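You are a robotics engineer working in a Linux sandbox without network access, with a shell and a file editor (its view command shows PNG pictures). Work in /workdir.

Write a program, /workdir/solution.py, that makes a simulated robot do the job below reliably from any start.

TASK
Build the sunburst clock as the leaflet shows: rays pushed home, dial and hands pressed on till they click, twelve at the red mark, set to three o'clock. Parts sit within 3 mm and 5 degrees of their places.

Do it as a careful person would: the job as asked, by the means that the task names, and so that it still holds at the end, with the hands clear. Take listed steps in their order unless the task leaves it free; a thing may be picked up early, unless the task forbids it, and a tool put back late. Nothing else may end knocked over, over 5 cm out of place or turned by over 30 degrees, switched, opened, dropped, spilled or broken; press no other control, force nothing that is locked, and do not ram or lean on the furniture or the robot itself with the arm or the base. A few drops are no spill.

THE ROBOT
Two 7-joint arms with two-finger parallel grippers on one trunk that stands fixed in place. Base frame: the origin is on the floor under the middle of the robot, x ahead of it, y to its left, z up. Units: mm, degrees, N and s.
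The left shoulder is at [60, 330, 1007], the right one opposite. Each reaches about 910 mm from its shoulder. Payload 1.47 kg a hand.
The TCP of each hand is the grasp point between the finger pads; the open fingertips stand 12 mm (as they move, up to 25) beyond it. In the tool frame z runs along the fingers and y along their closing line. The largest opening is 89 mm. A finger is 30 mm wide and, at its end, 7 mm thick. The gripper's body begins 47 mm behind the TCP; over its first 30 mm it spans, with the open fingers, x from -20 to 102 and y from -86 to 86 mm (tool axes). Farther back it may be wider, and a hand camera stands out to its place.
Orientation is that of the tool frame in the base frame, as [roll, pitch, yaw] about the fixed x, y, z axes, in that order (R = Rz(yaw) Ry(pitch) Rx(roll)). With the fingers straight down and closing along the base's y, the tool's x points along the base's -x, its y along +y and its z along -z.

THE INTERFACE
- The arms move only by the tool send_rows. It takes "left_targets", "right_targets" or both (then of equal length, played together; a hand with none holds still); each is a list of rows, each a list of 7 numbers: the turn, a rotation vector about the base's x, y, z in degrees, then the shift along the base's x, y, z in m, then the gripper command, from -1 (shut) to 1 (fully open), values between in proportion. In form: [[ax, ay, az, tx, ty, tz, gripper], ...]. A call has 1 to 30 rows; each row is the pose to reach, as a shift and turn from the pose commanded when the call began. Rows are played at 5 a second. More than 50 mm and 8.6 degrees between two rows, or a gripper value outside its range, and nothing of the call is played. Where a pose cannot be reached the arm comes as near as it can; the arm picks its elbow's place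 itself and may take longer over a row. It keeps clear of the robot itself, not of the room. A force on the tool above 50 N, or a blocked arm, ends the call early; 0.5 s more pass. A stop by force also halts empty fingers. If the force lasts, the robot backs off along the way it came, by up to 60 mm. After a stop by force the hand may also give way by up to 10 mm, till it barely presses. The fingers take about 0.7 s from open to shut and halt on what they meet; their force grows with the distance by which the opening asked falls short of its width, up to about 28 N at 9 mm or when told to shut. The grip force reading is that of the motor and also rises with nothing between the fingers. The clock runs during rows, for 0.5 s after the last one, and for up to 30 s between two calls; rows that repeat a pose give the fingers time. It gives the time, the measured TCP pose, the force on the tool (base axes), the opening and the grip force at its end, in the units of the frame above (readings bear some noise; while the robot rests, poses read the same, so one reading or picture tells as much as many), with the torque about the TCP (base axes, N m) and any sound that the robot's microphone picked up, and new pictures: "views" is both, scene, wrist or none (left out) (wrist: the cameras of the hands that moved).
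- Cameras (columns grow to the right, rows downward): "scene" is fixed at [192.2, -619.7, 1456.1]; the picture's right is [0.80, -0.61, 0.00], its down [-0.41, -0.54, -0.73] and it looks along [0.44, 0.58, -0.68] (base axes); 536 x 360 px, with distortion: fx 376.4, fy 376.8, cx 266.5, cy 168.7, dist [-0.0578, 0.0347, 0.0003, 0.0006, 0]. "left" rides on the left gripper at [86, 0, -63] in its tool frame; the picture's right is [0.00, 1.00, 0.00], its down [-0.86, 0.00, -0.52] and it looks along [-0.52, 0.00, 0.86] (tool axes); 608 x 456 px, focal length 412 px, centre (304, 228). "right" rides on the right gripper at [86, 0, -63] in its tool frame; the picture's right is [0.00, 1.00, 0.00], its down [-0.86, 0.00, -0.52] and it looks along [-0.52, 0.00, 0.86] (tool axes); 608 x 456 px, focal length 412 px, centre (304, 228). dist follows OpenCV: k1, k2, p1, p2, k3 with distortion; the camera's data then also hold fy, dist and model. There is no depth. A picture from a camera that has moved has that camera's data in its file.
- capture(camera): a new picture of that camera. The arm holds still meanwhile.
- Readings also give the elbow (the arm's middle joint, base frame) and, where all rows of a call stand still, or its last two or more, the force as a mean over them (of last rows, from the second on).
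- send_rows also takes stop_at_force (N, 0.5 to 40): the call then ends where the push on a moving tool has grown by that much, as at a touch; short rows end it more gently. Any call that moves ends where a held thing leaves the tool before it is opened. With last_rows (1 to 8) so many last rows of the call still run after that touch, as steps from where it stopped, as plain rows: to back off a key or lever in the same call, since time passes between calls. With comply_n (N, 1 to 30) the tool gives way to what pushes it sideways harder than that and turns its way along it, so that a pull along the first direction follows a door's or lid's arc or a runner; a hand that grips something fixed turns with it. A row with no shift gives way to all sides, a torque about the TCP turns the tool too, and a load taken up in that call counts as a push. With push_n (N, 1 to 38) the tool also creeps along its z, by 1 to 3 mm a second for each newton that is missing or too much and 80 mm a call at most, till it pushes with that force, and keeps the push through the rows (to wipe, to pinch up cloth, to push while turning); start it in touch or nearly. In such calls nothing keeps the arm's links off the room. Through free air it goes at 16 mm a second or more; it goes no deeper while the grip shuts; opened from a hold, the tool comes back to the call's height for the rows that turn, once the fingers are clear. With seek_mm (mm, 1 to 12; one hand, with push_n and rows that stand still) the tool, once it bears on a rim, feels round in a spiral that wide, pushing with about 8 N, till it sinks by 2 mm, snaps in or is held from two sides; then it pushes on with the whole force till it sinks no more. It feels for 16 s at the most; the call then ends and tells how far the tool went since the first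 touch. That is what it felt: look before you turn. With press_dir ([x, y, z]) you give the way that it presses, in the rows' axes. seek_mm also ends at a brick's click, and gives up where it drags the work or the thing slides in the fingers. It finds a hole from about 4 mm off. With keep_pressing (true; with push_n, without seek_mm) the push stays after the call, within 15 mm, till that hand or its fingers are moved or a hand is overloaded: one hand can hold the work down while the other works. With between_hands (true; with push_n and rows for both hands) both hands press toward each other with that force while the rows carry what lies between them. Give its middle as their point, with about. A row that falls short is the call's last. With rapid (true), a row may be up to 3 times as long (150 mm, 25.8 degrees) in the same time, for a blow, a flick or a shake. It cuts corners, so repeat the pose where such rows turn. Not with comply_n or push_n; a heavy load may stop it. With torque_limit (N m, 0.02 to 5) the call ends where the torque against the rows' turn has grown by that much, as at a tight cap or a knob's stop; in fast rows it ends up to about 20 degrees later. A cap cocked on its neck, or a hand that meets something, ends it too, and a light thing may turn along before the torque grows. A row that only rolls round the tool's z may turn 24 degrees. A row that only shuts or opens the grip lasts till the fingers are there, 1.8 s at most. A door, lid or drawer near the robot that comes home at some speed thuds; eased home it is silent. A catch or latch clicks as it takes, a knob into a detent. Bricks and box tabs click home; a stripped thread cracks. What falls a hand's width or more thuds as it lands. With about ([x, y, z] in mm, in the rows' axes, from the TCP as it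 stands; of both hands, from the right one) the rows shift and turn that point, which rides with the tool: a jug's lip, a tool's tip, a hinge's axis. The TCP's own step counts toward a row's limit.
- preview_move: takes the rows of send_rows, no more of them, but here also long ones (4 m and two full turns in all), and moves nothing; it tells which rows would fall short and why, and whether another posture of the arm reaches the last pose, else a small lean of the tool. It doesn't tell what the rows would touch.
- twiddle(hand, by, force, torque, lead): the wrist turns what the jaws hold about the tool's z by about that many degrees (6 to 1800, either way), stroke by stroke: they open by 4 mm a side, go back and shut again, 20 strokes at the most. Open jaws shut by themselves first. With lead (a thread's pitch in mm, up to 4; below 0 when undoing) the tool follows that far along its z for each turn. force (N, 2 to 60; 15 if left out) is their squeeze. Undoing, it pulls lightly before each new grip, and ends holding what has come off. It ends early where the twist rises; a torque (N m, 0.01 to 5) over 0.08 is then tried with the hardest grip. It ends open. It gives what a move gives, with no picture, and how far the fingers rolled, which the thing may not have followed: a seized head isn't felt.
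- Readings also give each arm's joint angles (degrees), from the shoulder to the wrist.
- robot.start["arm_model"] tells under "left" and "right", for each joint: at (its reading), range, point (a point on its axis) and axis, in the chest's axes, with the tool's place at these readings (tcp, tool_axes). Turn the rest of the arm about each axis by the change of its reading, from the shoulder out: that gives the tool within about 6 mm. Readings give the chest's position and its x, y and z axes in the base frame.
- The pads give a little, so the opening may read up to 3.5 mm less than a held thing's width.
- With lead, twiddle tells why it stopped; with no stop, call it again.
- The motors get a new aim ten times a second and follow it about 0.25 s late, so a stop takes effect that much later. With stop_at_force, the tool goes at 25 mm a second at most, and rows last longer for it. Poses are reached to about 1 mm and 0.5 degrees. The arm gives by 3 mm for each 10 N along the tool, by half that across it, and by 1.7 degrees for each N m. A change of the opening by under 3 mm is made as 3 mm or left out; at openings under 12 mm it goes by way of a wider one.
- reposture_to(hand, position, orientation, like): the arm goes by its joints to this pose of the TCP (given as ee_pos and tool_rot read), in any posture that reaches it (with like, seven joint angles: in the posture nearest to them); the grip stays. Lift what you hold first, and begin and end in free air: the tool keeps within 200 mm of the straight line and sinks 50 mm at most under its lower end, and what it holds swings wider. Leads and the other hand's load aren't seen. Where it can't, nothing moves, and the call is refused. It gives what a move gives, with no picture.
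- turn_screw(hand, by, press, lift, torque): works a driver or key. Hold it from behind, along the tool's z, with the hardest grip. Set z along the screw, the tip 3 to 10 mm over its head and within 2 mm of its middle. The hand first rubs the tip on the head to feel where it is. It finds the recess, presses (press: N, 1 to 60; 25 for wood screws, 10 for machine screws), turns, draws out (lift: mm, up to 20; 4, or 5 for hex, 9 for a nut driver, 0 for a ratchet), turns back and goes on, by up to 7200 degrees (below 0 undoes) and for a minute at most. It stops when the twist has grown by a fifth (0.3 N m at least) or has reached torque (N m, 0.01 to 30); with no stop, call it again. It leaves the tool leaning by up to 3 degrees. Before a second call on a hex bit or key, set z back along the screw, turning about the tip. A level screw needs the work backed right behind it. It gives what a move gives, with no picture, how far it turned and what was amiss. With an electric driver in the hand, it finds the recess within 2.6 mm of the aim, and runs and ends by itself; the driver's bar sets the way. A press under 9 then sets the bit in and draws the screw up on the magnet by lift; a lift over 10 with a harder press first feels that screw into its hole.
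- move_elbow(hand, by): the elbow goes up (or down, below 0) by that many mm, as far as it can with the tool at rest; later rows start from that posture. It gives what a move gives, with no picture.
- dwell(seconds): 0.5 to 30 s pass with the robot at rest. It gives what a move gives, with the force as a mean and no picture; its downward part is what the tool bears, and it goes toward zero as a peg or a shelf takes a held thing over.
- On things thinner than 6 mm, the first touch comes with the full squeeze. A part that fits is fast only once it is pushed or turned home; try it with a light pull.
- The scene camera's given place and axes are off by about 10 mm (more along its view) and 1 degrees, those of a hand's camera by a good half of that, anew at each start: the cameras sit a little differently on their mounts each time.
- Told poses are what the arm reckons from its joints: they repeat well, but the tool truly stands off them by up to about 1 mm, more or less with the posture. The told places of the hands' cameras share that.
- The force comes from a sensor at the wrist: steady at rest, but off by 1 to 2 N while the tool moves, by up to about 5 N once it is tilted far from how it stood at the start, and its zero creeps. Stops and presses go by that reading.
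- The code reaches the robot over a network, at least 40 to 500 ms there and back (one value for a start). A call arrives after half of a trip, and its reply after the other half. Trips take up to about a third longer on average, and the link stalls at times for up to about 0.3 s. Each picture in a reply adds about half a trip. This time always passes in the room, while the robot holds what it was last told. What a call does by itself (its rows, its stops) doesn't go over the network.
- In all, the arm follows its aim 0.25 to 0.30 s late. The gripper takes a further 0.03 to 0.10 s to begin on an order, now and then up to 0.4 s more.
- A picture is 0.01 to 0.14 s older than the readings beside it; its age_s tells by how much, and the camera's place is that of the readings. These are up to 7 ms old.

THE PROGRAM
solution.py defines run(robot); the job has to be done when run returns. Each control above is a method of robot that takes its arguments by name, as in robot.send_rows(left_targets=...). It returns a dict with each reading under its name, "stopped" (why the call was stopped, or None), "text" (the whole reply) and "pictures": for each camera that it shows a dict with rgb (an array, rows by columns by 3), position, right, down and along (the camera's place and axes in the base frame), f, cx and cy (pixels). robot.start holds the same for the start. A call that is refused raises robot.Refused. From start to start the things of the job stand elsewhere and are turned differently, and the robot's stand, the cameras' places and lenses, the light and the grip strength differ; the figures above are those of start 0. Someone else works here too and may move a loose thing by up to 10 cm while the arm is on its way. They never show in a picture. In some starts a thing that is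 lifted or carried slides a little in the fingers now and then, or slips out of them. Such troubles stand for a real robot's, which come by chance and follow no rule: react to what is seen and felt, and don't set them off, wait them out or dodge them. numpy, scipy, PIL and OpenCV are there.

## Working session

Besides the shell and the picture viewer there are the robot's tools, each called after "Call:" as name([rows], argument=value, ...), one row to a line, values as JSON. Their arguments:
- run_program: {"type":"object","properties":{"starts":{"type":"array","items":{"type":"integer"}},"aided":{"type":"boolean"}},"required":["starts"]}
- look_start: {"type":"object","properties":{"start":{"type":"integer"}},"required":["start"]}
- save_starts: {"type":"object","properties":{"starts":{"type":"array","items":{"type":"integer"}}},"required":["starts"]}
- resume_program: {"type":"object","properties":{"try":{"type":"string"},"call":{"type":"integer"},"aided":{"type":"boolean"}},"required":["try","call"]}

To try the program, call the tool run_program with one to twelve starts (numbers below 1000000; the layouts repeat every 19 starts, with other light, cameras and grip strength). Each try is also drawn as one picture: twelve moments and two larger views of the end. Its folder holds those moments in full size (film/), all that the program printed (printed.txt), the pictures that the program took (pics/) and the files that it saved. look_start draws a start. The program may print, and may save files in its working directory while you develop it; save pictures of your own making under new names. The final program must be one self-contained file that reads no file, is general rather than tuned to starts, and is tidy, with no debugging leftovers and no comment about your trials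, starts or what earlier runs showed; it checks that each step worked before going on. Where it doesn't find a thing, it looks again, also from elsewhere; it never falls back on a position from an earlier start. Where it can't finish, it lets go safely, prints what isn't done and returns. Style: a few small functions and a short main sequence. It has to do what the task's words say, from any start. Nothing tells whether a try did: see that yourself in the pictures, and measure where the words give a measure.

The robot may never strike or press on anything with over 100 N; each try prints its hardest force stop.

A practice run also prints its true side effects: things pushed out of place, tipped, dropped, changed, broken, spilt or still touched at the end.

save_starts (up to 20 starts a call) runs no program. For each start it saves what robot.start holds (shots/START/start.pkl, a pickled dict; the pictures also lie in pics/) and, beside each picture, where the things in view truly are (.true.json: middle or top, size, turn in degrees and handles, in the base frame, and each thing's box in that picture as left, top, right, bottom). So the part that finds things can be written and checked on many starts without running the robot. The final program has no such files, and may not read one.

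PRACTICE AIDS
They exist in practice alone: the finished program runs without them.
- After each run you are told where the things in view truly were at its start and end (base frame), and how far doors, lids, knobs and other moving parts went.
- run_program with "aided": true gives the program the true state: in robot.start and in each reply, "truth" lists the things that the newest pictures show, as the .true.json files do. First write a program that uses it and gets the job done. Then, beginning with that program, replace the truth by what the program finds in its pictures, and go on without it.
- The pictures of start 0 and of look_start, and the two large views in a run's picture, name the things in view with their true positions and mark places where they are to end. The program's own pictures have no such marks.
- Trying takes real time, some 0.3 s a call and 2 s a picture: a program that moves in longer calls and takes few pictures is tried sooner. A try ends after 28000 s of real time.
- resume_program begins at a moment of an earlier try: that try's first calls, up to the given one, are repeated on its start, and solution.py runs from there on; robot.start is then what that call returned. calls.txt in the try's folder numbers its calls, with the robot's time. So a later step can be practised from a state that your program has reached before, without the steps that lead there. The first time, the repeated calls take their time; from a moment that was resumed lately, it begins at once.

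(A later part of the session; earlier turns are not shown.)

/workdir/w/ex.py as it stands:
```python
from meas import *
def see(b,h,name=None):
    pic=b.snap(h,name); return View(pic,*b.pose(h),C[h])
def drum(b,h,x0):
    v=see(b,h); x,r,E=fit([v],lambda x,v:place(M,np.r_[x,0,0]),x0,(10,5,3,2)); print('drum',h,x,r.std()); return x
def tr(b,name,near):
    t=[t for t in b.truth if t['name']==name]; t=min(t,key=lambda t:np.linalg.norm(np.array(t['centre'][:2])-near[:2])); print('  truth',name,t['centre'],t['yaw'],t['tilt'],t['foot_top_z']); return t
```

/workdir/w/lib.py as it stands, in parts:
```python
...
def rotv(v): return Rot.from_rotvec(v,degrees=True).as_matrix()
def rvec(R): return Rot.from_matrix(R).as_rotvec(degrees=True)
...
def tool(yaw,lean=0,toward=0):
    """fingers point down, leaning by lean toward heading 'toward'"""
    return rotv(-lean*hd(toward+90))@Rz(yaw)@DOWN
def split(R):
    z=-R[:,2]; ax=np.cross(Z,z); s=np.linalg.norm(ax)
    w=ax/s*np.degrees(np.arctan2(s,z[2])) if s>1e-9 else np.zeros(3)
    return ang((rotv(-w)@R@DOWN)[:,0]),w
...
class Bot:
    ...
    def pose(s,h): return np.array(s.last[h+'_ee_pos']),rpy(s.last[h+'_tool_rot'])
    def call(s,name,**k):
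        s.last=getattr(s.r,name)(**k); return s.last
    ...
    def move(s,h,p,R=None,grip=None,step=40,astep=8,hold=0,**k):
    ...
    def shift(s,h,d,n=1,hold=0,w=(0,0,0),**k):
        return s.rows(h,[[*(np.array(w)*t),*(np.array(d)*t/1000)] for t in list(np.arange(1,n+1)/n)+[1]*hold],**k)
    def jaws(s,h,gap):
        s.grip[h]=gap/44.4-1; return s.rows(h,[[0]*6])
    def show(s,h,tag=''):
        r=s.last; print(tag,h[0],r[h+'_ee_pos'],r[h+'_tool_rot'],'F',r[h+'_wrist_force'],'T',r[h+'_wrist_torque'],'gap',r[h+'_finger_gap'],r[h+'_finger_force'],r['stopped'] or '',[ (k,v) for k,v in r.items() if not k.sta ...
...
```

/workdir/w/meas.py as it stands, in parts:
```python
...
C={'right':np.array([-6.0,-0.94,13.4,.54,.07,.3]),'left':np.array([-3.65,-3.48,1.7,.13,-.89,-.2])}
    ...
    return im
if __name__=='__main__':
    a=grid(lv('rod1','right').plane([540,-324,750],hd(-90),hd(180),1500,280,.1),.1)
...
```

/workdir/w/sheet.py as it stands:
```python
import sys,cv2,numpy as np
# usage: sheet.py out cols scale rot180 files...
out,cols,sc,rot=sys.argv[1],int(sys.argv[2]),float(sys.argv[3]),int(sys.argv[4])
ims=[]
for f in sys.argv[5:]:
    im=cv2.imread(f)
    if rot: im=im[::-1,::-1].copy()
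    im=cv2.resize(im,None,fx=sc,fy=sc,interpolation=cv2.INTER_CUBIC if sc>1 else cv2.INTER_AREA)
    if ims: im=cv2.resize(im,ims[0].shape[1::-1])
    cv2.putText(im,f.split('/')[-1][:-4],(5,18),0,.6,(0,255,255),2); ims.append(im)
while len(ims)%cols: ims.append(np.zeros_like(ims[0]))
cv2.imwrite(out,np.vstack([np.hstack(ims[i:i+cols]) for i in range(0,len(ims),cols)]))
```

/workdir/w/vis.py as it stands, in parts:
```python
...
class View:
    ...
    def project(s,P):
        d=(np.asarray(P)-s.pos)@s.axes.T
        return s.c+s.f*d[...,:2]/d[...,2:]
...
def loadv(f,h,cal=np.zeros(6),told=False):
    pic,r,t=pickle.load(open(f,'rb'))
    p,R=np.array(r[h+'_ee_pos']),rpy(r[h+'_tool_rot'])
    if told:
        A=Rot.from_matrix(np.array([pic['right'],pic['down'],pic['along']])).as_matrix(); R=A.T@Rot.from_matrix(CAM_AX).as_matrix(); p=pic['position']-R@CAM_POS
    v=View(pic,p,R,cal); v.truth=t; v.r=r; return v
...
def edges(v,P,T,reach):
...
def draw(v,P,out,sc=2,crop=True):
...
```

Call:
run_program(starts=[0], aided=true)

```text
start 0: the program ran to its end; ended at 103 s after 69 calls; force stops 0; side effects: sun drum is still touched; sun ray is still touched; picture: runs/007_start0/film.png
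truly, at the start (base frame, mm): clock drum middle [633.0, -76.0, 756.0], turned 108.0 degrees; walnut ray middle [556.0, 291.0, 752.0], turned -100.0 degrees; brass rod middle [540.0, -324.0, 750.0], turned -90.0 degrees; walnut ray middle [601.0, 283.0, 752.0], turned -100.0 degrees; brass rod middle [500.0, -346.0, 737.0], turned -85.0 degrees; walnut ray middle [646.0, 275.0, 752.0], turned -100.0 degrees; brass rod middle [610.0, -324.0, 750.0], turned -90.0 degrees; walnut ray middle [692.0, 267.0, 752.0], turned -100.0 degrees; brass rod middle [645.0, -324.0, 750.0], turned -90.0 degrees; walnut ray middle [737.0, 260.0, 752.0], turned -100.0 degrees; brass rod middle [680.0, -324.0, 750.0], turned -90.0 degrees; walnut ray middle [782.0, 252.0, 752.0], turned -100.0 degrees; brass rod middle [715.0, -324.0, 750.0], turned -90.0 degrees; clock dial middle [830.0, -400.0, 748.0], turned -66.0 degrees; short hour hand middle [633.0, 383.0, 742.0], turned -10.0 degrees; long minute hand middle [750.0, 363.0, 743.0], turned -100.0 degrees
truly, at the end (base frame, mm): clock drum middle [636.0, -94.0, 756.0], turned 109.0 degrees; walnut ray middle [654.0, 25.0, 741.0], turned 84.0 degrees; brass rod middle [540.0, -324.0, 750.0], turned -90.0 degrees; brass rod middle [500.0, -346.0, 737.0], turned -85.0 degrees; brass rod middle [610.0, -324.0, 750.0], turned -90.0 degrees; brass rod middle [645.0, -324.0, 750.0], turned -90.0 degrees; brass rod middle [680.0, -324.0, 750.0], turned -90.0 degrees; brass rod middle [715.0, -324.0, 750.0], turned -90.0 degrees; clock dial middle [830.0, -400.0, 748.0], turned -66.0 degrees; rod rest middle [700.0, -330.0, 741.0], turned -90.0 degrees; ray rest middle [674.0, 297.0, 739.0], turned -100.0 degrees; clock leaflet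 middle [1032.0, -9.0, 863.0], turned -87.0 degrees
] [-0.4, -1.1, 0.4] [0.03, 0.09, 0.04] sep 127.7
1 l [654.5, 30.9, 759.2] [-179.8, 0.0, 78.2] F [-1.2, 2.1, -0.3] T [0.02, 0.02, -0.07] gap 24.1 28.0  
   R [634.0, -93.7, 783.0] [0.6, -1.5, -0.1] [-0.03, -0.01, -0.07] sep 126.2
2 l [654.5, 28.2, 760.1] [-179.8, 0.1, 78.1] F [-1.9, 0.3, 0.0] T [-0.01, 0.03, -0.11] gap 24.1 28.1  
   R [634.1, -93.6, 783.0] [1.7, -1.6, -0.1] [-0.03, 0.02, -0.07] sep 123.4
3 l [654.2, 26.6, 759.8] [-179.8, 0.1, 78.1] F [-1.9, 1.2, -0.2] T [0.02, 0.04, -0.11] gap 24.1 28.3  
   R [634.1, -93.5, 783.0] [2.0, -1.3, -0.1] [-0.03, 0.0, -0.08] sep 121.7
4 l [653.8, 25.9, 759.7] [-179.9, 0.0, 78.2] F [-1.5, 2.6, 0.0] T [0.05, -0.02, -0.14] gap 24.1 27.7  
   R [634.1, -93.7, 783.0] [1.8, -2.0, 0.0] [-0.02, 0.0, -0.09] sep 121.1
5 l [654.3, 24.7, 760.0] [-179.9, -0.1, 78.1] F [-2.0, 3.9, 0.2] T [0.05, -0.05, -0.19] gap 24.1 27.2  
   R [634.3, -94.7, 783.0] [1.8, -2.9, 0.0] [-0.02, -0.02, -0.07] sep 121.0
6 l [654.1, 23.8, 760.1] [179.9, -0.3, 78.3] F [-0.6, 4.6, -0.3] T [0.07, -0.09, -0.17] gap 24.1 28.0  
   R [634.2, -95.6, 782.9] [1.4, -4.1, 0.5] [0.01, -0.01, -0.03] sep 121.0
7 l [654.2, 23.4, 760.1] [-180.0, -0.3, 78.2] F [-1.1, 5.8, 0.0] T [0.07, -0.1, -0.22] gap 24.1 28.1  
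   R [634.3, -96.1, 782.9] [1.2, -4.7, 0.4] [-0.02, -0.02, -0.01] sep 121.1
8 l [654.1, 22.3, 760.0] [-180.0, -0.4, 78.3] F [-0.6, 6.9, -0.2] T [0.08, -0.1, -0.21] gap 24.1 28.4  
   R [634.2, -96.6, 783.2] [0.6, -5.9, 0.7] [-0.03, 0.01, 0.03] sep 120.5
9 l [654.0, 21.4, 760.2] [-180.0, -0.5, 78.3] F [0.3, 7.6, -0.1] T [0.11, -0.08, -0.22] gap 24.1 27.2  
   R [634.5, -97.7, 783.0] [0.4, -6.7, 1.0] [-0.09, 0.01, 0.06] sep 120.6
10 l [654.2, 20.6, 760.0] [-180.0, -0.6, 78.3] F [-0.3, 9.0, 0.5] T [0.1, -0.08, -0.26] gap 24.1 28.6  
   R [634.6, -98.4, 783.1] [0.3, -7.6, 1.1] [-0.08, 0.02, 0.06] sep 120.5
11 l [653.6, 19.5, 760.1] [180.0, -0.7, 78.5] F [0.9, 9.9, 0.4] T [0.13, -0.07, -0.17] gap 24.1 27.8  
   R [634.7, -99.3, 783.1] [-0.2, -8.6, 1.4] [-0.1, 0.01, 0.05] sep 120.2
12 l [654.0, 18.2, 759.5] [-179.9, -0.7, 78.5] F [0.0, 11.0, 0.7] T [0.12, -0.06, -0.22] gap 24.1 28.1  
   R [634.7, -99.8, 783.1] [-0.3, -9.4, 1.4] [-0.09, 0.02, 0.03] sep 119.5
13 l [653.5, 17.1, 759.4] [-179.9, -0.9, 78.7] F [1.4, 11.5, -0.3] T [0.2, -0.06, -0.15] gap 24.1 27.8  
   R [634.9, -101.0, 783.0] [-0.7, -10.5, 1.9] [-0.14, 0.03, 0.05] sep 119.4
  truth walnut ray [654.0, 25.0, 741.0] 84.0 1 [735.0, 746.0]
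  truth clock drum [636.0, -93.0, 756.0] 108.0 0 [730.0, 782.0]
```

```bash
cd /workdir; head -24 $(ls -d runs/* | tail -1)/printed.txt | cut -c1-200
```

```text
  truth walnut ray [666.0, 87.0, 795.0] 82.0 1 [789.0, 801.0]
drum right [633.58 -77.38 755.76 198.75] 0.2638102862493804
move right [631.5 -83.4 780.7] err [ 0.2 -0.   2.4] 0.2 None [19.4, 37.0, 0.1, 100.2, 29.8, 35.8, 97.9]
grip r [633.1, -83.6, 783.1] [-179.8, 20.1, -101.8] F [1.1, -0.5, 3.8] T [0.02, 0.04, 0.01] gap 9.9 27.8  
drum right [634.62 -77.09 755.75 199.34] 0.48329567099680104
0 0 went 4.5 [0.0, 0.1, -0.3] True  truth walnut ray [658.0, 51.0, 741.0] 83.0 1 [735.0, 747.0]
1.5 0 went 3.9 [0.1, 0.3, -0.3] True  truth walnut ray [657.0, 50.0, 742.0] 82.0 2 [735.0, 749.0]
2.5 0 went 14.9 [-0.8, 0.4, -0.4] False  truth walnut ray [654.0, 39.0, 742.0] 83.0 0 [737.0, 746.0]
-1.5 0 went 6.7 [0.0, 0.2, -0.3] True  truth walnut ray [659.0, 48.0, 741.0] 83.0 0 [737.0, 746.0]
-2.5 0 went 8.1 [0.0, 0.1, -0.4] True  truth walnut ray [661.0, 46.0, 742.0] 83.0 0 [737.0, 746.0]
0 1.5 went 9.6 [0.0, 0.2, -0.2] True  truth walnut ray [658.0, 46.0, 744.0] 83.0 0 [739.0, 748.0]
0 2.5 went 12.1 [0.3, 0.8, -0.4] True  truth walnut ray [657.0, 44.0, 744.0] 84.0 0 [740.0, 749.0]
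0 -1.5 went 14.9 [-0.3, 2.0, 0.3] False  truth walnut ray [656.0, 41.0, 740.0] 84.0 0 [735.0, 745.0]
0 -2.5 went 13.7 [0.5, 2.3, 1.0] False  truth walnut ray [656.0, 42.0, 740.0] 84.0 0 [735.0, 744.0]
0 l [655.3, 32.6, 759.7] [-179.9, 0.1, 78.3] F [-0.2, 0.2, -0.3] T [0.01, -0.01, -0.01] gap 24.1 27.7  
   R [633.7, -93.3, 783.0] [-0.4, -1.1, 0.4] [0.03, 0.09, 0.04] sep 127.7
1 l [654.5, 30.9, 759.2] [-179.8, 0.0, 78.2] F [-1.2, 2.1, -0.3] T [0.02, 0.02, -0.07] gap 24.1 28.0  
   R [634.0, -93.7, 783.0] [0.6, -1.5, -0.1] [-0.03, -0.01, -0.07] sep 126.2
2 l [654.5, 28.2, 760.1] [-179.8, 0.1, 78.1] F [-1.9, 0.3, 0.0] T [-0.01, 0.03, -0.11] gap 24.1 28.1  
   R [634.1, -93.6, 783.0] [1.7, -1.6, -0.1] [-0.03, 0.02, -0.07] sep 123.4
3 l [654.2, 26.6, 759.8] [-179.8, 0.1, 78.1] F [-1.9, 1.2, -0.2] T [0.02, 0.04, -0.11] gap 24.1 28.3  
   R [634.1, -93.5, 783.0] [2.0, -1.3, -0.1] [-0.03, 0.0, -0.08] sep 121.7
4 l [653.8, 25.9, 759.7] [-179.9, 0.0, 78.2] F [-1.5, 2.6, 0.0] T [0.05, -0.02, -0.14] gap 24.1 27.7  
   R [634.1, -93.7, 783.0] [1.8, -2.0, 0.0] [-0.02, 0.0, -0.09] sep 121.1
```

```bash
cd /workdir/w; cat > parts.py <<'E'
from meas import *
def turned(profile,axis,n=40):
    a=np.arange(n)*2*np.pi/n
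    P=np.vstack([np.c_[np.full(n,s),r*np.cos(a),r*np.sin(a)] for s,r in profile])
    return P if axis=='x' else P[:,[1,2,0]]
def slab(sections,bevel=0):
    return np.array([(s,a*(w-i),b*(t-j)) for s,w,t in sections for a in (1,-1) for b in (1,-1) for i,j in ((0,bevel),(bevel,0))],float)
def ball(c,r): return [(c-r*np.cos(a),r*np.sin(a)) for a in np.linspace(0,np.pi,21)]
WALNUT=[slab([(0,6.5,4.5),(36,12,4.5),(112,2,4.5)],.7),slab([(-24,3.8,1.8),(-22,5,3),(0,5,3)],.4)]
ROD=[turned(p,'x') for p in ([(-24,1.5),(-22,3),(0,3)],[(0,5),(4.5,5),(7.5,2.5)],[(7.5,2.5),(73,2.5)],[(27.5,2.5),(31,6.2),(49,6.2),(52.5,2.5)],ball(81,9))]
def depth_in(hull,uv):
    e=np.roll(hull,-1,0)-hull; n=np.c_[-e[:,1],e[:,0]]/np.maximum(np.linalg.norm(e,axis=1),1e-9)[:,None]
    return ((uv[:,None]-hull)*n).sum(2).min(1)
def fingers(v,gap):
    tip=np.interp(gap,[0,24,50,70,89],[24.6,25.5,23,19,12.6]); out=[]
    for s in (1,-1):
        P=np.array([(a*w,s*(gap/2+y),tip-d) for d,w,t in ((0,9,7),(22,15,7),(22,15,14),(75,18,22)) for a in (1,-1) for y in (0,t)])
        uv=v.project(v.p+P@v.R.T).astype(np.float32); out.append(cv2.convexHull(uv)[:,0])
    return out
def outline(v,pieces,p,R,step=4,hide=()):
    """points (part frame) and tangents of the silhouette"""
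    H=[];
    for Q in pieces:
        uv=v.project(p+Q@R.T).astype(np.float32); i=cv2.convexHull(uv,returnPoints=False)[:,0]; H.append((Q[i],uv[i]))
    P=[];T=[]
    for k,(Q,uv) in enumerate(H):
        Q2=np.roll(Q,-1,0); L=np.linalg.norm(np.roll(uv,-1,0)-uv,axis=1); c=np.r_[0,np.cumsum(L)]
        s=np.arange(step/2,c[-1],step); i=np.searchsorted(c,s)-1; t=((s-c[i])/L[i])[:,None]
        q=Q[i]+(Q2[i]-Q[i])*t; d=Q2[i]-Q[i]; w=v.project(p+q@R.T); ok=np.ones(len(q),bool)
        for j,(_,o) in enumerate(H):
            if j!=k: ok&=depth_in(o,w)<-1.5
        for o in hide: ok&=depth_in(o,w)<-3
        P.append(q[ok]);T.append((d/np.linalg.norm(d,axis=1)[:,None])[ok])
    return np.vstack(P),np.vstack(T)
def fit_part(v,pieces,p,R,sig,reaches=(12,8,4,2,2),hide=()):
    """sig: prior sigmas for shift (3) and turn (3), part axes"""
    x=np.zeros(6); pose=lambda x:(p+R@x[:3],R@rotv(x[3:]))
    for reach in reaches:
        q,Q=pose(x); P,T=outline(v,pieces,q,Q,hide=hide)
        e,n,ok=edges(v,q+P@Q.T,T@Q.T,reach); sc=max(.5,reach/4)
        def res(x):
            q,Q=pose(x); return ((v.project(q+P@Q.T)-e)*n).sum(1)[ok]
        for it in range(4):
            r=res(x); J=np.array([(res(x+d*.01)-r)/.01 for d in np.eye(6)]).T; w=1/(1+(r/sc)**2)/(sc*3)**2
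            A=J.T@(J*w[:,None])+np.diag(1/np.array(sig)**2.); x=x-np.linalg.solve(A,J.T@(w*r)+x/np.array(sig)**2.)
    r=res(x); q,Q=pose(x)
    return q,Q,(abs(r)<1).sum()/len(P),q+P@Q.T,np.linalg.inv(A)
if __name__=='__main__':
    ims=[]
    for run,n in (('006',0),('006',1),('006',2),('006',3),('006',4),('006',5),('007',3),('007',5)):
        v=loadv(f'../runs/{run}_start0/held{n}.pkl','left',C['left'])
        R0=v.R@np.diag([1,-1,-1.]); p0=v.p+v.R@[-36,0,19.5]
        p,R,q,P,cov=fit_part(v,WALNUT,p0,R0,[5,3,3,1,5,5],hide=fingers(v,24))
        t=min([t for t in v.truth if t['name']=='walnut ray'],key=lambda t:np.linalg.norm(t['centre']-p))
        print(run,n,'grip',v.R.T@(p+R[:,0]*36-v.p),rvec(R0.T@R),round(q,2),np.sqrt(np.diag(cov)),'c',p+R[:,0]*44,round(ang(R[:,0]),1),t['centre'],t['yaw'],t['foot_top_z'])
        ims.append(draw(v,P,None,2,False)[:,380:860])
    cv2.imwrite('a.png',np.hstack([ims[i] for i in (1,4,6)]))
E
python3 parts.py
```

```text
006 0 grip [-3.44  0.1  20.58] [-0.61  0.52  0.34] 0.59 [0.18 0.08 0.45 0.73 1.48 0.08] c [556.14 293.36 751.04] -99.6 [556.0, 291.0, 753.0] -100.0 [748.0, 757.0]
006 1 grip [-3.42  0.15 20.64] [-0.59 -0.07  0.32] 0.73 [0.18 0.08 0.31 0.68 1.12 0.07] c [556.34 293.65 810.46] -99.6 [556.0, 291.0, 812.0] -100.0 [808.0, 817.0]
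006 2 grip [-1.98  0.08 18.78] [1.   0.03 0.92] 0.7 [0.17 0.09 0.4  0.69 1.3  0.08] c [643.   -30.06 825.34] 79.1 [642.0, -31.0, 825.0] 79.0 [819.0, 832.0]
006 3 grip [-1.96  0.08 18.63] [ 0.86 -0.06  0.95] 0.9 [0.17 0.09 0.41 0.67 1.35 0.08] c [666.13  86.1  795.21] 79.1 [666.0, 86.0, 795.0] 79.0 [789.0, 802.0]
006 4 grip [-1.95  0.07 18.58] [ 0.65 -0.21  0.93] 0.87 [0.17 0.09 0.39 0.66 1.3  0.08] c [660.19  57.55 741.05] 79.3 [660.0, 58.0, 741.0] 79.0 [735.0, 748.0]
006 5 grip [-2.63  0.11 18.67] [ 0.41 -2.28  0.2 ] 0.81 [0.23 0.09 0.32 0.67 1.1  0.08] c [654.61  28.24 740.93] 79.0 [655.0, 29.0, 741.0] 79.0 [735.0, 746.0]
007 3 grip [ 2.71  0.95 13.93] [ 0.7  -6.77  1.5 ] 0.26 [0.33 0.16 0.47 0.84 1.3  0.12] c [668.16  90.7  800.63] 79.5 [666.0, 87.0, 795.0] 82.0 [789.0, 801.0]
007 5 grip [-1.48  1.05 19.22] [-0.23 -0.22  2.56] 0.24 [0.22 0.17 0.43 0.86 1.76 0.13] c [655.48  23.65 740.32] 81.3 [654.0, 25.0, 741.0] 84.0 [735.0, 746.0]
```

View /workdir/w/a.png

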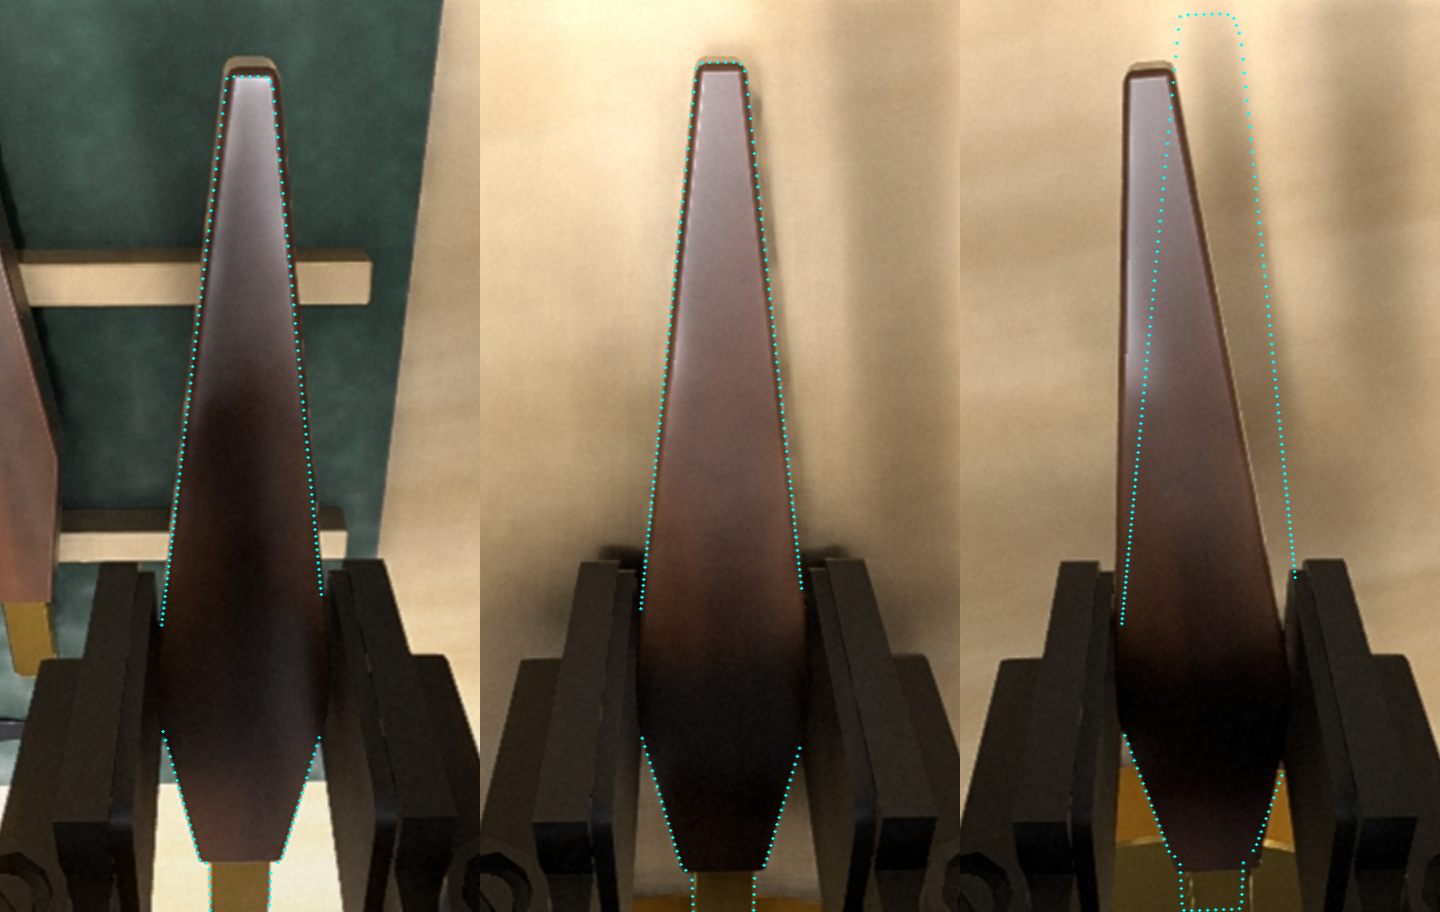

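```bash
cd /workdir; cat >> w/parts.py <<'E'
def fit_multi(views,pieces,p,R,sig,reaches=(12,8,4,2,2),x0=None):
    x=np.zeros(6) if x0 is None else np.array(x0,float); pose=lambda x:(p+R@x[:3],R@rotv(x[3:])); sig=np.array(sig,float)
    for reach in reaches:
        q,Q=pose(x); obs=[]; N=0
        for v in views:
            P,T=outline(v,pieces,q,Q,hide=getattr(v,'hide',()))
            e,n,ok=edges(v,q+P@Q.T,T@Q.T,reach); obs.append((v,P[ok],e[ok],n[ok])); N+=len(P)
        sc=max(.5,reach/4)
        def res(x):
            q,Q=pose(x); return np.concatenate([((v.project(q+P@Q.T)-e)*n).sum(1) for v,P,e,n in obs])
        for it in range(4):
            r=res(x); J=np.array([(res(x+d*.01)-r)/.01 for d in np.eye(6)]).T; w=1/(1+(r/sc)**2)/(sc*3)**2
            A=J.T@(J*w[:,None])+np.diag(1/sig**2); x=x-np.linalg.solve(A,J.T@(w*r)+x/sig**2)
    r=res(x); q,Q=pose(x)
    return q,Q,(abs(r)<1).sum()/N,[q+o[1]@Q.T for o in obs],np.linalg.inv(A)
def shifted(pieces,s): return [P-[s,0,0] for P in pieces]
WAL=shifted(WALNUT,36); RD=shifted(ROD,40)
def in_hand(v,pieces,gap,z=19.5):
    v.hide=fingers(v,gap); R0=v.R@np.diag([1,-1,-1.]); p0=v.p+v.R@[0,0,z]
    return max((fit_multi([v],pieces,p0,R0,[5,3,3,1,5,5],x0=[0,0,0,0,0,y]) for y in (-6,-3,0,3,6)),key=lambda o:o[2])
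E
cat > solution.py <<'E'
import sys,os
sys.path.insert(0,'/workdir/w')
from ex import *
from parts import *
def run(robot):
    b=Bot(robot)
    u=hd(78.4); l=hd(168.4)
    b.move('right',[500,-300,950],tool(78.4))
    g=np.array([556,291,752])+hd(-100)*-6
    b.move('left',g+[0,0,80],tool(80),grip=36/44.4-1)
    b.move('left',g+[0,0,19.5]); b.jaws('left',0)
    b.move('left',g+[0,0,80])
    D=np.array([633,-76,754.])
    b.move('left',D+u*160+[0,0,60],tool(258.4)); 
    h='right'; R=tool(78.4,20,78.4)
    b.move(h,D+[0,0,80],R,grip=30/44.4-1); x=drum(b,h,[633,-76,754,198])
    b.move(h,D+[0,0,9]-R[:,2]*22); b.jaws(h,0); b.show(h,'grip'); x=drum(b,h,x)
    h='left'
    for i,(r,s,z) in enumerate([(130,70,40),(120,-90,40),(150,-60,20),(135,0,6.5)]):
        b.move(h,D+u*r+l*s+[0,0,z],tool(258.4),hold=2); v=see(b,h,f'own{i}'); see(b,'right',f'other{i}'); tr(b,'walnut ray',D)
        p,R,q,P,cov=in_hand(v,WAL,24); print(v.R.T@(p-v.p),rvec(np.diag([1,-1,-1.])@v.R.T@R),q)
    Rin=v.R.T@R; pin=v.R.T@(p-v.p)
    Rt=Rz(78.4)@Rin.T; print(rvec(Rt@tool(258.4).T))
    b.move(h,D+u*(62+36+24+5)+[0,0,-13]-Rt@pin,Rt,hold=2)
    def st(tag):
        L=b.last; print(tag,'sep',round((b.pose(h)[0]-b.pose('right')[0])@u,1),L['left_ee_pos'],L['left_wrist_force'],L['left_wrist_torque'],'R',L['right_ee_pos'],L['right_wrist_force'],L['stopped'] or '',[ (k,v) for k,v in L.items() if not k.startswith(('left','right','chest')) and k not in('text','pictures','truth','stopped','clock','arm_model')])
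    for i in range(7):
        b.shift(h,-u*3,2,hold=2); st(i)
    for i in range(14):
        robot_rows=lambda d:[[0,0,0,*(d*t/1000),-1] for t in (.5,1,1,1,1)]
        b.call('send_rows',left_targets=robot_rows(-u*2),right_targets=robot_rows(u*2)); st(i)
        if np.linalg.norm(b.last['left_wrist_force'])>28: break
    see(b,'left','held5'); tr(b,'walnut ray',D);tr(b,'clock drum',D); see(b,'right','hold5')
E
```

```text
(no output)
```

Call:
run_program(starts=[0], aided=true)

```text
start 0: the program ran to its end; ended at 73 s after 49 calls; force stops 0; side effects: sun drum is still touched; sun ray is still touched; picture: runs/008_start0/film.png
truly, at the start (base frame, mm): clock drum middle [633.0, -76.0, 756.0], turned 108.0 degrees; walnut ray middle [556.0, 291.0, 752.0], turned -100.0 degrees; brass rod middle [540.0, -324.0, 750.0], turned -90.0 degrees; walnut ray middle [601.0, 283.0, 752.0], turned -100.0 degrees; brass rod middle [500.0, -346.0, 737.0], turned -85.0 degrees; walnut ray middle [646.0, 275.0, 752.0], turned -100.0 degrees; brass rod middle [610.0, -324.0, 750.0], turned -90.0 degrees; walnut ray middle [692.0, 267.0, 752.0], turned -100.0 degrees; brass rod middle [645.0, -324.0, 750.0], turned -90.0 degrees; walnut ray middle [737.0, 260.0, 752.0], turned -100.0 degrees; brass rod middle [680.0, -324.0, 750.0], turned -90.0 degrees; walnut ray middle [782.0, 252.0, 752.0], turned -100.0 degrees; brass rod middle [715.0, -324.0, 750.0], turned -90.0 degrees; clock dial middle [830.0, -400.0, 748.0], turned -66.0 degrees; short hour hand middle [633.0, 383.0, 742.0], turned -10.0 degrees; long minute hand middle [750.0, 363.0, 743.0], turned -100.0 degrees
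truly, at the end (base frame, mm): clock drum middle [640.0, -74.0, 756.0], turned 111.0 degrees; walnut ray middle [657.0, 31.0, 741.0], turned 81.0 degrees; brass rod middle [540.0, -324.0, 750.0], turned -90.0 degrees; brass rod middle [500.0, -346.0, 737.0], turned -85.0 degrees; brass rod middle [610.0, -324.0, 750.0], turned -90.0 degrees; brass rod middle [645.0, -324.0, 750.0], turned -90.0 degrees; brass rod middle [680.0, -324.0, 750.0], turned -90.0 degrees; brass rod middle [715.0, -324.0, 750.0], turned -90.0 degrees; clock dial middle [830.0, -400.0, 748.0], turned -66.0 degrees; rod rest middle [700.0, -330.0, 741.0], turned -90.0 degrees; ray rest middle [674.0, 297.0, 739.0], turned -100.0 degrees; clock leaflet middle [1032.0, -9.0, 863.0], turned -87.0 degrees
0.0] R [630.8, -83.5, 783.9] [-0.7, -0.7, 0.4]  []
1 sep 131.7 [657.8, 45.4, 760.0] [0.2, 0.1, -0.3] [-0.01, 0.03, 0.01] R [630.8, -83.5, 783.9] [-0.9, -0.6, 0.5]  []
2 sep 128.4 [657.1, 42.2, 759.8] [0.1, -0.2, -1.2] [0.04, -0.02, 0.02] R [630.8, -83.5, 783.9] [-0.7, -0.7, 0.5]  []
3 sep 125.4 [657.1, 38.9, 760.2] [-0.4, 0.0, -0.3] [0.0, 0.04, -0.02] R [630.9, -83.7, 783.9] [1.0, -0.5, 0.2]  []
4 sep 122.2 [655.8, 36.0, 760.1] [0.0, 0.0, -0.2] [0.0, 0.02, 0.01] R [630.8, -83.6, 783.9] [0.7, -1.1, 0.1]  []
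5 sep 119.6 [655.7, 33.5, 760.1] [0.0, 0.1, -0.2] [-0.01, 0.01, 0.01] R [630.8, -83.5, 783.9] [-1.0, -1.2, 0.4]  []
6 sep 117.5 [655.1, 31.5, 759.9] [0.0, 0.1, -0.2] [-0.02, 0.01, 0.0] R [630.8, -83.5, 783.9] [0.0, -0.8, 0.2]  []
0 sep 112.1 [654.6, 28.5, 760.0] [0.0, 0.1, -0.3] [-0.01, 0.0, 0.0] R [631.4, -81.2, 783.9] [-0.4, -1.2, 0.1]  []
1 sep 108.3 [654.2, 26.5, 760.0] [-0.3, 0.0, -0.2] [0.01, 0.01, -0.02] R [631.6, -79.4, 783.8] [0.1, -1.3, 0.3]  []
2 sep 108.0 [654.7, 26.8, 760.1] [-0.3, 3.2, 0.5] [0.02, 0.01, -0.05] R [632.4, -78.9, 783.7] [-0.3, -3.1, 0.2]  []
3 sep 107.9 [654.6, 26.8, 760.2] [1.3, 4.3, -0.1] [0.06, 0.01, 0.0] R [632.6, -78.8, 783.8] [-2.6, -5.9, 1.5]  []
4 sep 107.3 [655.1, 26.6, 759.8] [1.8, 6.1, -0.2] [0.1, -0.03, 0.02] R [633.1, -78.4, 784.0] [-3.4, -7.6, 2.3]  []
5 sep 107.1 [655.4, 26.8, 759.7] [1.9, 8.5, 0.1] [0.16, -0.04, 0.0] R [633.7, -78.1, 783.8] [-3.7, -9.6, 2.9]  []
6 sep 106.8 [655.7, 26.5, 759.8] [1.7, 10.6, 0.5] [0.2, -0.02, -0.03] R [635.0, -78.3, 784.0] [-3.3, -11.1, 3.1]  []
7 sep 106.5 [655.5, 26.5, 759.8] [2.5, 12.1, 0.5] [0.24, -0.04, 0.0] R [635.6, -78.1, 783.7] [-3.7, -13.5, 3.5]  []
8 sep 106.4 [655.5, 26.3, 759.7] [2.0, 14.6, 1.0] [0.28, -0.03, -0.03] R [636.7, -78.5, 783.8] [-2.6, -15.1, 3.5]  []
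9 sep 105.9 [655.7, 26.2, 759.7] [1.8, 16.0, 0.1] [0.3, -0.03, -0.02] R [637.6, -78.2, 783.8] [-3.4, -17.6, 4.0]  []
10 sep 104.9 [655.9, 26.1, 759.6] [1.3, 18.4, 0.6] [0.33, -0.02, -0.04] R [638.7, -77.5, 783.9] [-3.4, -18.5, 3.8]  []
11 sep 103.0 [655.8, 26.0, 759.2] [1.2, 19.8, 1.0] [0.29, -0.05, -0.02] R [639.5, -75.8, 783.7] [-2.5, -18.4, 3.1]  []
12 sep 100.3 [656.2, 24.7, 759.0] [2.2, 20.8, 1.0] [0.22, -0.01, -0.06] R [639.9, -74.3, 783.1] [-2.6, -19.2, 1.9]  []
13 sep 97.4 [655.9, 22.9, 758.4] [2.4, 21.3, 1.0] [0.33, -0.06, -0.05] R [639.7, -73.2, 782.9] [-2.7, -19.5, 2.6]  []
  truth walnut ray [657.0, 31.0, 741.0] 81.0 3 [736.0, 746.0]
  truth clock drum [640.0, -74.0, 756.0] 111.0 0 [730.0, 783.0]
```

```bash
cd /workdir; R=$(ls -d runs/* | tail -1); head -24 $R/printed.txt | cut -c1-200;  python3 w/sheet.py w/a.png 3 0.8 1 $R/other[012].png
```

```text
drum right [633.33 -77.11 756.29 198.82] 0.3656603087101753
grip r [630.8, -83.4, 783.9] [-179.8, 19.8, -101.8] F [-0.5, -0.5, 0.2] T [0.01, -0.02, -0.03] gap 9.9 27.7  
drum right [632.29 -77.09 755.95 198.93] 0.6115123804622659
  truth walnut ray [591.0, 71.0, 775.0] 83.0 1 [769.0, 781.0]
[-2.92  0.08 19.03] [-0.52  0.66  4.74] 0.8736842105263158
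move left [745.3  23.5 794. ] err [-26.1   7.9  -0.2] 0.4 None [30.3, 79.2, -34.4, 21.5, 34.3, 82.8, 96.4]
  truth walnut ray [720.0, 37.0, 775.0] 83.0 2 [769.0, 782.0]
[-2.95  0.05 18.98] [-0.31  0.59  4.72] 0.8691099476439791
  truth walnut ray [722.0, 65.0, 755.0] 83.0 1 [749.0, 762.0]
[-2.97  0.07 19.19] [-0.25  0.8   4.78] 0.8691099476439791
  truth walnut ray [661.0, 62.0, 742.0] 83.0 1 [735.0, 748.0]
[-2.98  0.02 19.26] [-0.37  1.04  4.84] 0.8272251308900523
[ 1.1   0.16 -4.84]
0 sep 134.8 [658.7, 48.4, 760.0] [0.0, -0.1, -0.3] [0.01, 0.0, 0.0] R [630.8, -83.5, 783.9] [-0.7, -0.7, 0.4]  []
1 sep 131.7 [657.8, 45.4, 760.0] [0.2, 0.1, -0.3] [-0.01, 0.03, 0.01] R [630.8, -83.5, 783.9] [-0.9, -0.6, 0.5]  []
2 sep 128.4 [657.1, 42.2, 759.8] [0.1, -0.2, -1.2] [0.04, -0.02, 0.02] R [630.8, -83.5, 783.9] [-0.7, -0.7, 0.5]  []
3 sep 125.4 [657.1, 38.9, 760.2] [-0.4, 0.0, -0.3] [0.0, 0.04, -0.02] R [630.9, -83.7, 783.9] [1.0, -0.5, 0.2]  []
4 sep 122.2 [655.8, 36.0, 760.1] [0.0, 0.0, -0.2] [0.0, 0.02, 0.01] R [630.8, -83.6, 783.9] [0.7, -1.1, 0.1]  []
5 sep 119.6 [655.7, 33.5, 760.1] [0.0, 0.1, -0.2] [-0.01, 0.01, 0.01] R [630.8, -83.5, 783.9] [-1.0, -1.2, 0.4]  []
6 sep 117.5 [655.1, 31.5, 759.9] [0.0, 0.1, -0.2] [-0.02, 0.01, 0.0] R [630.8, -83.5, 783.9] [0.0, -0.8, 0.2]  []
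0 sep 112.1 [654.6, 28.5, 760.0] [0.0, 0.1, -0.3] [-0.01, 0.0, 0.0] R [631.4, -81.2, 783.9] [-0.4, -1.2, 0.1]  []
1 sep 108.3 [654.2, 26.5, 760.0] [-0.3, 0.0, -0.2] [0.01, 0.01, -0.02] R [631.6, -79.4, 783.8] [0.1, -1.3, 0.3]  []
2 sep 108.0 [654.7, 26.8, 760.1] [-0.3, 3.2, 0.5] [0.02, 0.01, -0.05] R [632.4, -78.9, 783.7] [-0.3, -3.1, 0.2]  []
3 sep 107.9 [654.6, 26.8, 760.2] [1.3, 4.3, -0.1] [0.06, 0.01, 0.0] R [632.6, -78.8, 783.8] [-2.6, -5.9, 1.5]  []
```

View /workdir/w/a.png

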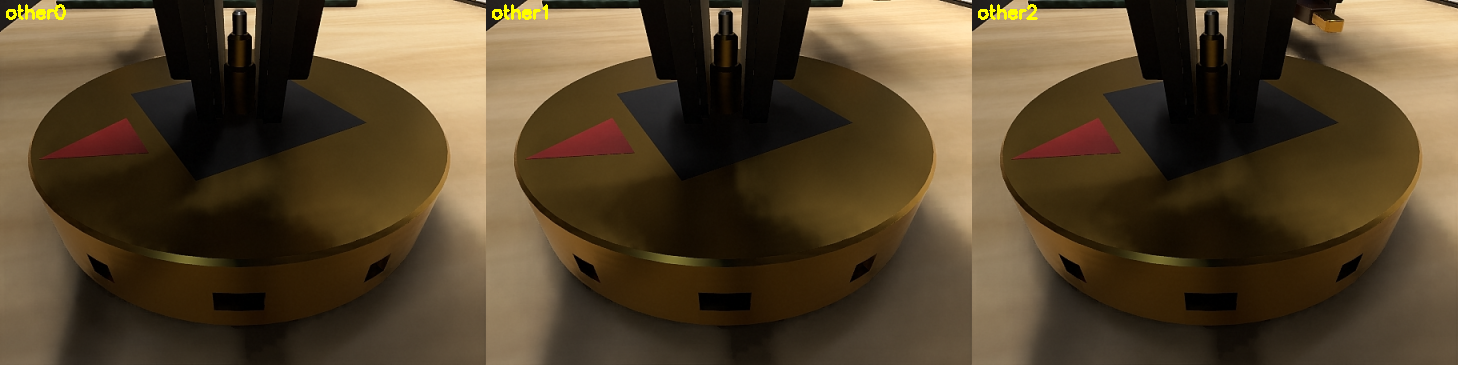

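```bash
cd /workdir; sed -n 24,50p runs/008_start0/calls.txt | tr '\n' ';'; cat > solution.py <<'E'
import sys,os
sys.path.insert(0,'/workdir/w')
from ex import *
from parts import *
def run(robot):
    b=Bot(robot); b.grip={'left':-1,'right':-1}
    u=hd(78.4); h='left'
    def st(tag):
        L=b.last; print(tag,'sep',round((b.pose(h)[0]-b.pose('right')[0])@u,1),L['left_wrist_force'],'R',L['right_wrist_force'],L['text'].split('chest axes')[1].split('\n')[1:])
    def both(d):
        rr=lambda d:[[0,0,0,*(d*t/1000),-1] for t in (.5,1,1,1,1)]
        b.call('send_rows',left_targets=rr(-u*d),right_targets=rr(u*d))
    st('0')
    cur=(b.pose(h)[0]-b.pose('right')[0])@u-108
    for deep in (1,5,10,16,24):
        both((cur+deep)/2); st(f'push {deep}')
        both(-deep/2); st('  relax')
        for i in range(3):
            both(-1.5); st('  pull')
        cur=9
E
```

```text
24 35.6 s capture;25 36.0 s capture;26 37.5 s send_rows;27 39.0 s send_rows;28 40.5 s send_rows;29 42.1 s send_rows;30 43.6 s send_rows;31 45.2 s send_rows;32 46.8 s send_rows;33 48.3 s send_rows;34 50.0 s send_rows;35 51.8 s send_rows;36 53.6 s send_rows;37 55.3 s send_rows;38 57.1 s send_rows;39 58.8 s send_rows;40 60.5 s send_rows;41 62.3 s send_rows;42 64.0 s send_rows;43 65.7 s send_rows;44 67.4 s send_rows;45 69.2 s send_rows;46 70.9 s send_rows;47 72.6 s send_rows;48 72.8 s capture;49 73.1 s capture;
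```

Call:
resume_program(try="008_start0", call=32, aided=true)

```text
start 0: the program ran to its end; ended at 91 s after 25 calls; force stops 0; side effects: sun drum is still touched; sun ray is still touched; picture: runs/009_start0/film.png
truly, at the start (base frame, mm): clock drum middle [633.0, -76.0, 756.0], turned 108.0 degrees; walnut ray middle [556.0, 291.0, 752.0], turned -100.0 degrees; brass rod middle [540.0, -324.0, 750.0], turned -90.0 degrees; walnut ray middle [601.0, 283.0, 752.0], turned -100.0 degrees; brass rod middle [500.0, -346.0, 737.0], turned -85.0 degrees; walnut ray middle [646.0, 275.0, 752.0], turned -100.0 degrees; brass rod middle [610.0, -324.0, 750.0], turned -90.0 degrees; walnut ray middle [692.0, 267.0, 752.0], turned -100.0 degrees; brass rod middle [645.0, -324.0, 750.0], turned -90.0 degrees; walnut ray middle [737.0, 260.0, 752.0], turned -100.0 degrees; brass rod middle [680.0, -324.0, 750.0], turned -90.0 degrees; walnut ray middle [782.0, 252.0, 752.0], turned -100.0 degrees; brass rod middle [715.0, -324.0, 750.0], turned -90.0 degrees; clock dial middle [830.0, -400.0, 748.0], turned -66.0 degrees; short hour hand middle [633.0, 383.0, 742.0], turned -10.0 degrees; long minute hand middle [750.0, 363.0, 743.0], turned -100.0 degrees
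truly, at the end (base frame, mm): clock drum middle [633.0, -75.0, 756.0], turned 107.0 degrees; walnut ray middle [656.0, 39.0, 742.0], turned 79.0 degrees; brass rod middle [540.0, -324.0, 750.0], turned -90.0 degrees; walnut ray middle [601.0, 283.0, 752.0], turned -100.0 degrees; brass rod middle [500.0, -346.0, 737.0], turned -85.0 degrees; walnut ray middle [646.0, 275.0, 752.0], turned -100.0 degrees; brass rod middle [610.0, -324.0, 750.0], turned -90.0 degrees; walnut ray middle [692.0, 267.0, 752.0], turned -100.0 degrees; brass rod middle [645.0, -324.0, 750.0], turned -90.0 degrees; walnut ray middle [737.0, 260.0, 752.0], turned -100.0 degrees; brass rod middle [680.0, -324.0, 750.0], turned -90.0 degrees; walnut ray middle [782.0, 252.0, 752.0], turned -100.0 degrees; brass rod middle [715.0, -324.0, 750.0], turned -90.0 degrees; clock dial middle [830.0, -400.0, 748.0], turned -66.0 degrees; short hour hand middle [633.0, 383.0, 742.0], turned -10.0 degrees; long minute hand middle [750.0, 363.0, 743.0], turned -100.0 degrees
0 sep 119.3 [0.0, 0.1, -0.2] R [-1.0, -1.2, 0.4] []
push 1 sep 107.6 [0.1, 0.1, -0.1] R [-0.8, -1.3, -0.1] []
  relax sep 107.6 [0.1, 0.2, -0.1] R [-0.4, -0.6, -0.1] []
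  pull sep 110.8 [-0.6, 0.0, -0.1] R [0.4, 0.8, 0.0] []
  pull sep 113.5 [-0.3, 0.1, -0.2] R [0.6, 0.5, 0.0] []
  pull sep 117.1 [-0.3, 0.1, -0.2] R [0.7, 0.8, 0.1] []
push 5 sep 107.4 [0.6, 3.1, 0.1] R [-1.9, -3.7, 1.2] []
  relax sep 107.4 [0.0, 0.5, -0.4] R [0.5, -0.7, 0.1] []
  pull sep 110.3 [0.0, -0.1, -0.2] R [-0.5, 0.7, 0.2] []
  pull sep 114.0 [0.4, 0.0, -0.3] R [-1.2, 0.7, 0.4] []
  pull sep 116.8 [0.0, -0.1, -0.1] R [0.2, 0.2, 0.2] []
push 10 sep 107.3 [1.3, 5.3, -0.3] R [-3.0, -6.4, 2.5] []
  relax sep 108.1 [0.2, -0.3, -0.3] R [-0.1, 0.3, 0.0] []
  pull sep 110.9 [0.0, -0.3, -1.4] R [-0.1, 0.4, 0.2] []
  pull sep 113.5 [-0.1, 0.0, -0.3] R [0.1, 0.6, 0.2] []
  pull sep 117.5 [0.4, -0.1, -0.1] R [-1.1, 0.9, 0.2] []
push 16 sep 106.8 [2.1, 7.7, 0.5] R [-2.8, -8.3, 2.5] []
  relax sep 107.2 [-1.3, -0.5, -1.4] R [1.3, 1.0, -0.1] []
  pull sep 112.0 [-0.7, -0.1, -0.1] R [0.2, -0.3, 0.3] []
  pull sep 113.3 [-1.4, -0.1, -0.2] R [1.8, 1.1, -0.1] []
  pull sep 118.1 [0.1, 0.1, -0.2] R [-0.4, 1.1, 0.3] []
push 24 sep 105.8 [1.6, 11.2, 0.9] R [-2.9, -11.7, 2.3] []
  relax sep 107.4 [-1.8, -0.7, -1.2] R [1.6, 0.5, 0.2] []
  pull sep 111.6 [-1.6, -0.2, -1.0] R [1.8, 0.2, 0.0] []
  pull sep 114.2 [0.6, -0.3, -0.6] R [-1.0, 0.3, 0.0] []
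  pull sep 117.1 [1.0, -0.2, -0.4] R [-1.3, -0.1, 0.0] []
```

```bash
cd /workdir; R=$(ls -d runs/* | tail -1); head -5 $R/printed.txt | cut -c1-200
```

```text
0 sep 119.3 [0.0, 0.1, -0.2] R [-1.0, -1.2, 0.4] []
push 1 sep 107.6 [0.1, 0.1, -0.1] R [-0.8, -1.3, -0.1] []
  relax sep 107.6 [0.1, 0.2, -0.1] R [-0.4, -0.6, -0.1] []
  pull sep 110.8 [-0.6, 0.0, -0.1] R [0.4, 0.8, 0.0] []
  pull sep 113.5 [-0.3, 0.1, -0.2] R [0.6, 0.5, 0.0] []
```

```bash
cd /workdir; cat > solution.py <<'E'
import sys,os
sys.path.insert(0,'/workdir/w')
from ex import *
from parts import *
def run(robot):
    b=Bot(robot); b.grip={'left':-1,'right':-1}
    u=hd(78.4); h='left'
    def st(tag):
        L=b.last; print(tag,'sep',round((b.pose(h)[0]-b.pose('right')[0])@u,1),L['left_wrist_force'],'R',L['right_wrist_force'],L['text'].split('chest axes')[1].split('\n')[1:])
    def both(d):
        rr=lambda d:[[0,0,0,*(d*t/1000),-1] for t in (.5,1,1,1,1)]
        b.call('send_rows',left_targets=rr(-u*d),right_targets=rr(u*d))
    st('0')
    for i in range(13):
        both(-2); st('  pull')
    see(b,'left'); tr(b,'walnut ray',np.array([650,0,0]));tr(b,'clock drum',np.zeros(3))
E
```

```text
(no output)
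```

Call:
resume_program(try="008_start0", call=45, aided=true)

```text
start 0: the program ran to its end; ended at 93 s after 14 calls; force stops 0; side effects: sun drum is still touched; sun ray is still touched; picture: runs/010_start0/film.png
truly, at the start (base frame, mm): clock drum middle [633.0, -76.0, 756.0], turned 108.0 degrees; walnut ray middle [556.0, 291.0, 752.0], turned -100.0 degrees; brass rod middle [540.0, -324.0, 750.0], turned -90.0 degrees; walnut ray middle [601.0, 283.0, 752.0], turned -100.0 degrees; brass rod middle [500.0, -346.0, 737.0], turned -85.0 degrees; walnut ray middle [646.0, 275.0, 752.0], turned -100.0 degrees; brass rod middle [610.0, -324.0, 750.0], turned -90.0 degrees; walnut ray middle [692.0, 267.0, 752.0], turned -100.0 degrees; brass rod middle [645.0, -324.0, 750.0], turned -90.0 degrees; walnut ray middle [737.0, 260.0, 752.0], turned -100.0 degrees; brass rod middle [680.0, -324.0, 750.0], turned -90.0 degrees; walnut ray middle [782.0, 252.0, 752.0], turned -100.0 degrees; brass rod middle [715.0, -324.0, 750.0], turned -90.0 degrees; clock dial middle [830.0, -400.0, 748.0], turned -66.0 degrees; short hour hand middle [633.0, 383.0, 742.0], turned -10.0 degrees; long minute hand middle [750.0, 363.0, 743.0], turned -100.0 degrees
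truly, at the end (base frame, mm): clock drum middle [631.0, -81.0, 756.0], turned 107.0 degrees; walnut ray middle [657.0, 39.0, 742.0], turned 79.0 degrees; brass rod middle [540.0, -324.0, 750.0], turned -90.0 degrees; brass rod middle [500.0, -346.0, 737.0], turned -85.0 degrees; brass rod middle [610.0, -324.0, 750.0], turned -90.0 degrees; brass rod middle [645.0, -324.0, 750.0], turned -90.0 degrees; brass rod middle [680.0, -324.0, 750.0], turned -90.0 degrees; brass rod middle [715.0, -324.0, 750.0], turned -90.0 degrees; clock dial middle [830.0, -400.0, 748.0], turned -66.0 degrees; rod rest middle [700.0, -330.0, 741.0], turned -90.0 degrees; ray rest middle [674.0, 297.0, 739.0], turned -100.0 degrees; clock leaflet middle [1032.0, -9.0, 863.0], turned -87.0 degrees
0 sep 102.8 [1.2, 19.8, 1.0] R [-2.5, -18.4, 3.1] []
  pull sep 102.6 [1.7, 17.3, 0.6] R [-1.5, -16.4, 1.3] []
  pull sep 102.6 [2.1, 14.8, 0.0] R [-1.4, -15.1, 1.2] []
  pull sep 103.0 [1.3, 12.8, 0.0] R [-0.1, -12.6, 0.7] []
  pull sep 103.0 [0.9, 11.2, -0.2] R [0.1, -10.5, 0.6] []
  pull sep 102.4 [0.7, 8.9, -0.5] R [0.1, -9.1, 0.4] []
  pull sep 102.8 [-0.9, 6.6, -0.1] R [0.5, -6.7, 0.2] []
  pull sep 102.9 [-1.2, 4.6, -0.3] R [1.5, -4.7, 0.0] []
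  pull sep 103.1 [-1.6, 2.5, -0.6] R [1.3, -2.4, 0.1] []
  pull sep 103.0 [-2.6, 0.7, -0.7] R [2.7, -0.9, 0.2] []
  pull sep 104.1 [-2.4, -1.3, -1.0] R [2.8, 1.0, 0.0] []
  pull sep 106.0 [-3.2, -2.6, -0.1] R [3.6, 2.7, 0.0] []
  pull sep 116.5 [0.4, 0.2, -0.5] R [-0.6, 0.2, -0.1] []
  pull sep 120.5 [0.4, 0.1, -0.2] R [-0.4, -0.4, 0.1] []
  truth walnut ray [657.0, 39.0, 742.0] 79.0 2 [736.0, 748.0]
  truth clock drum [631.0, -81.0, 756.0] 107.0 0 [730.0, 783.0]
```

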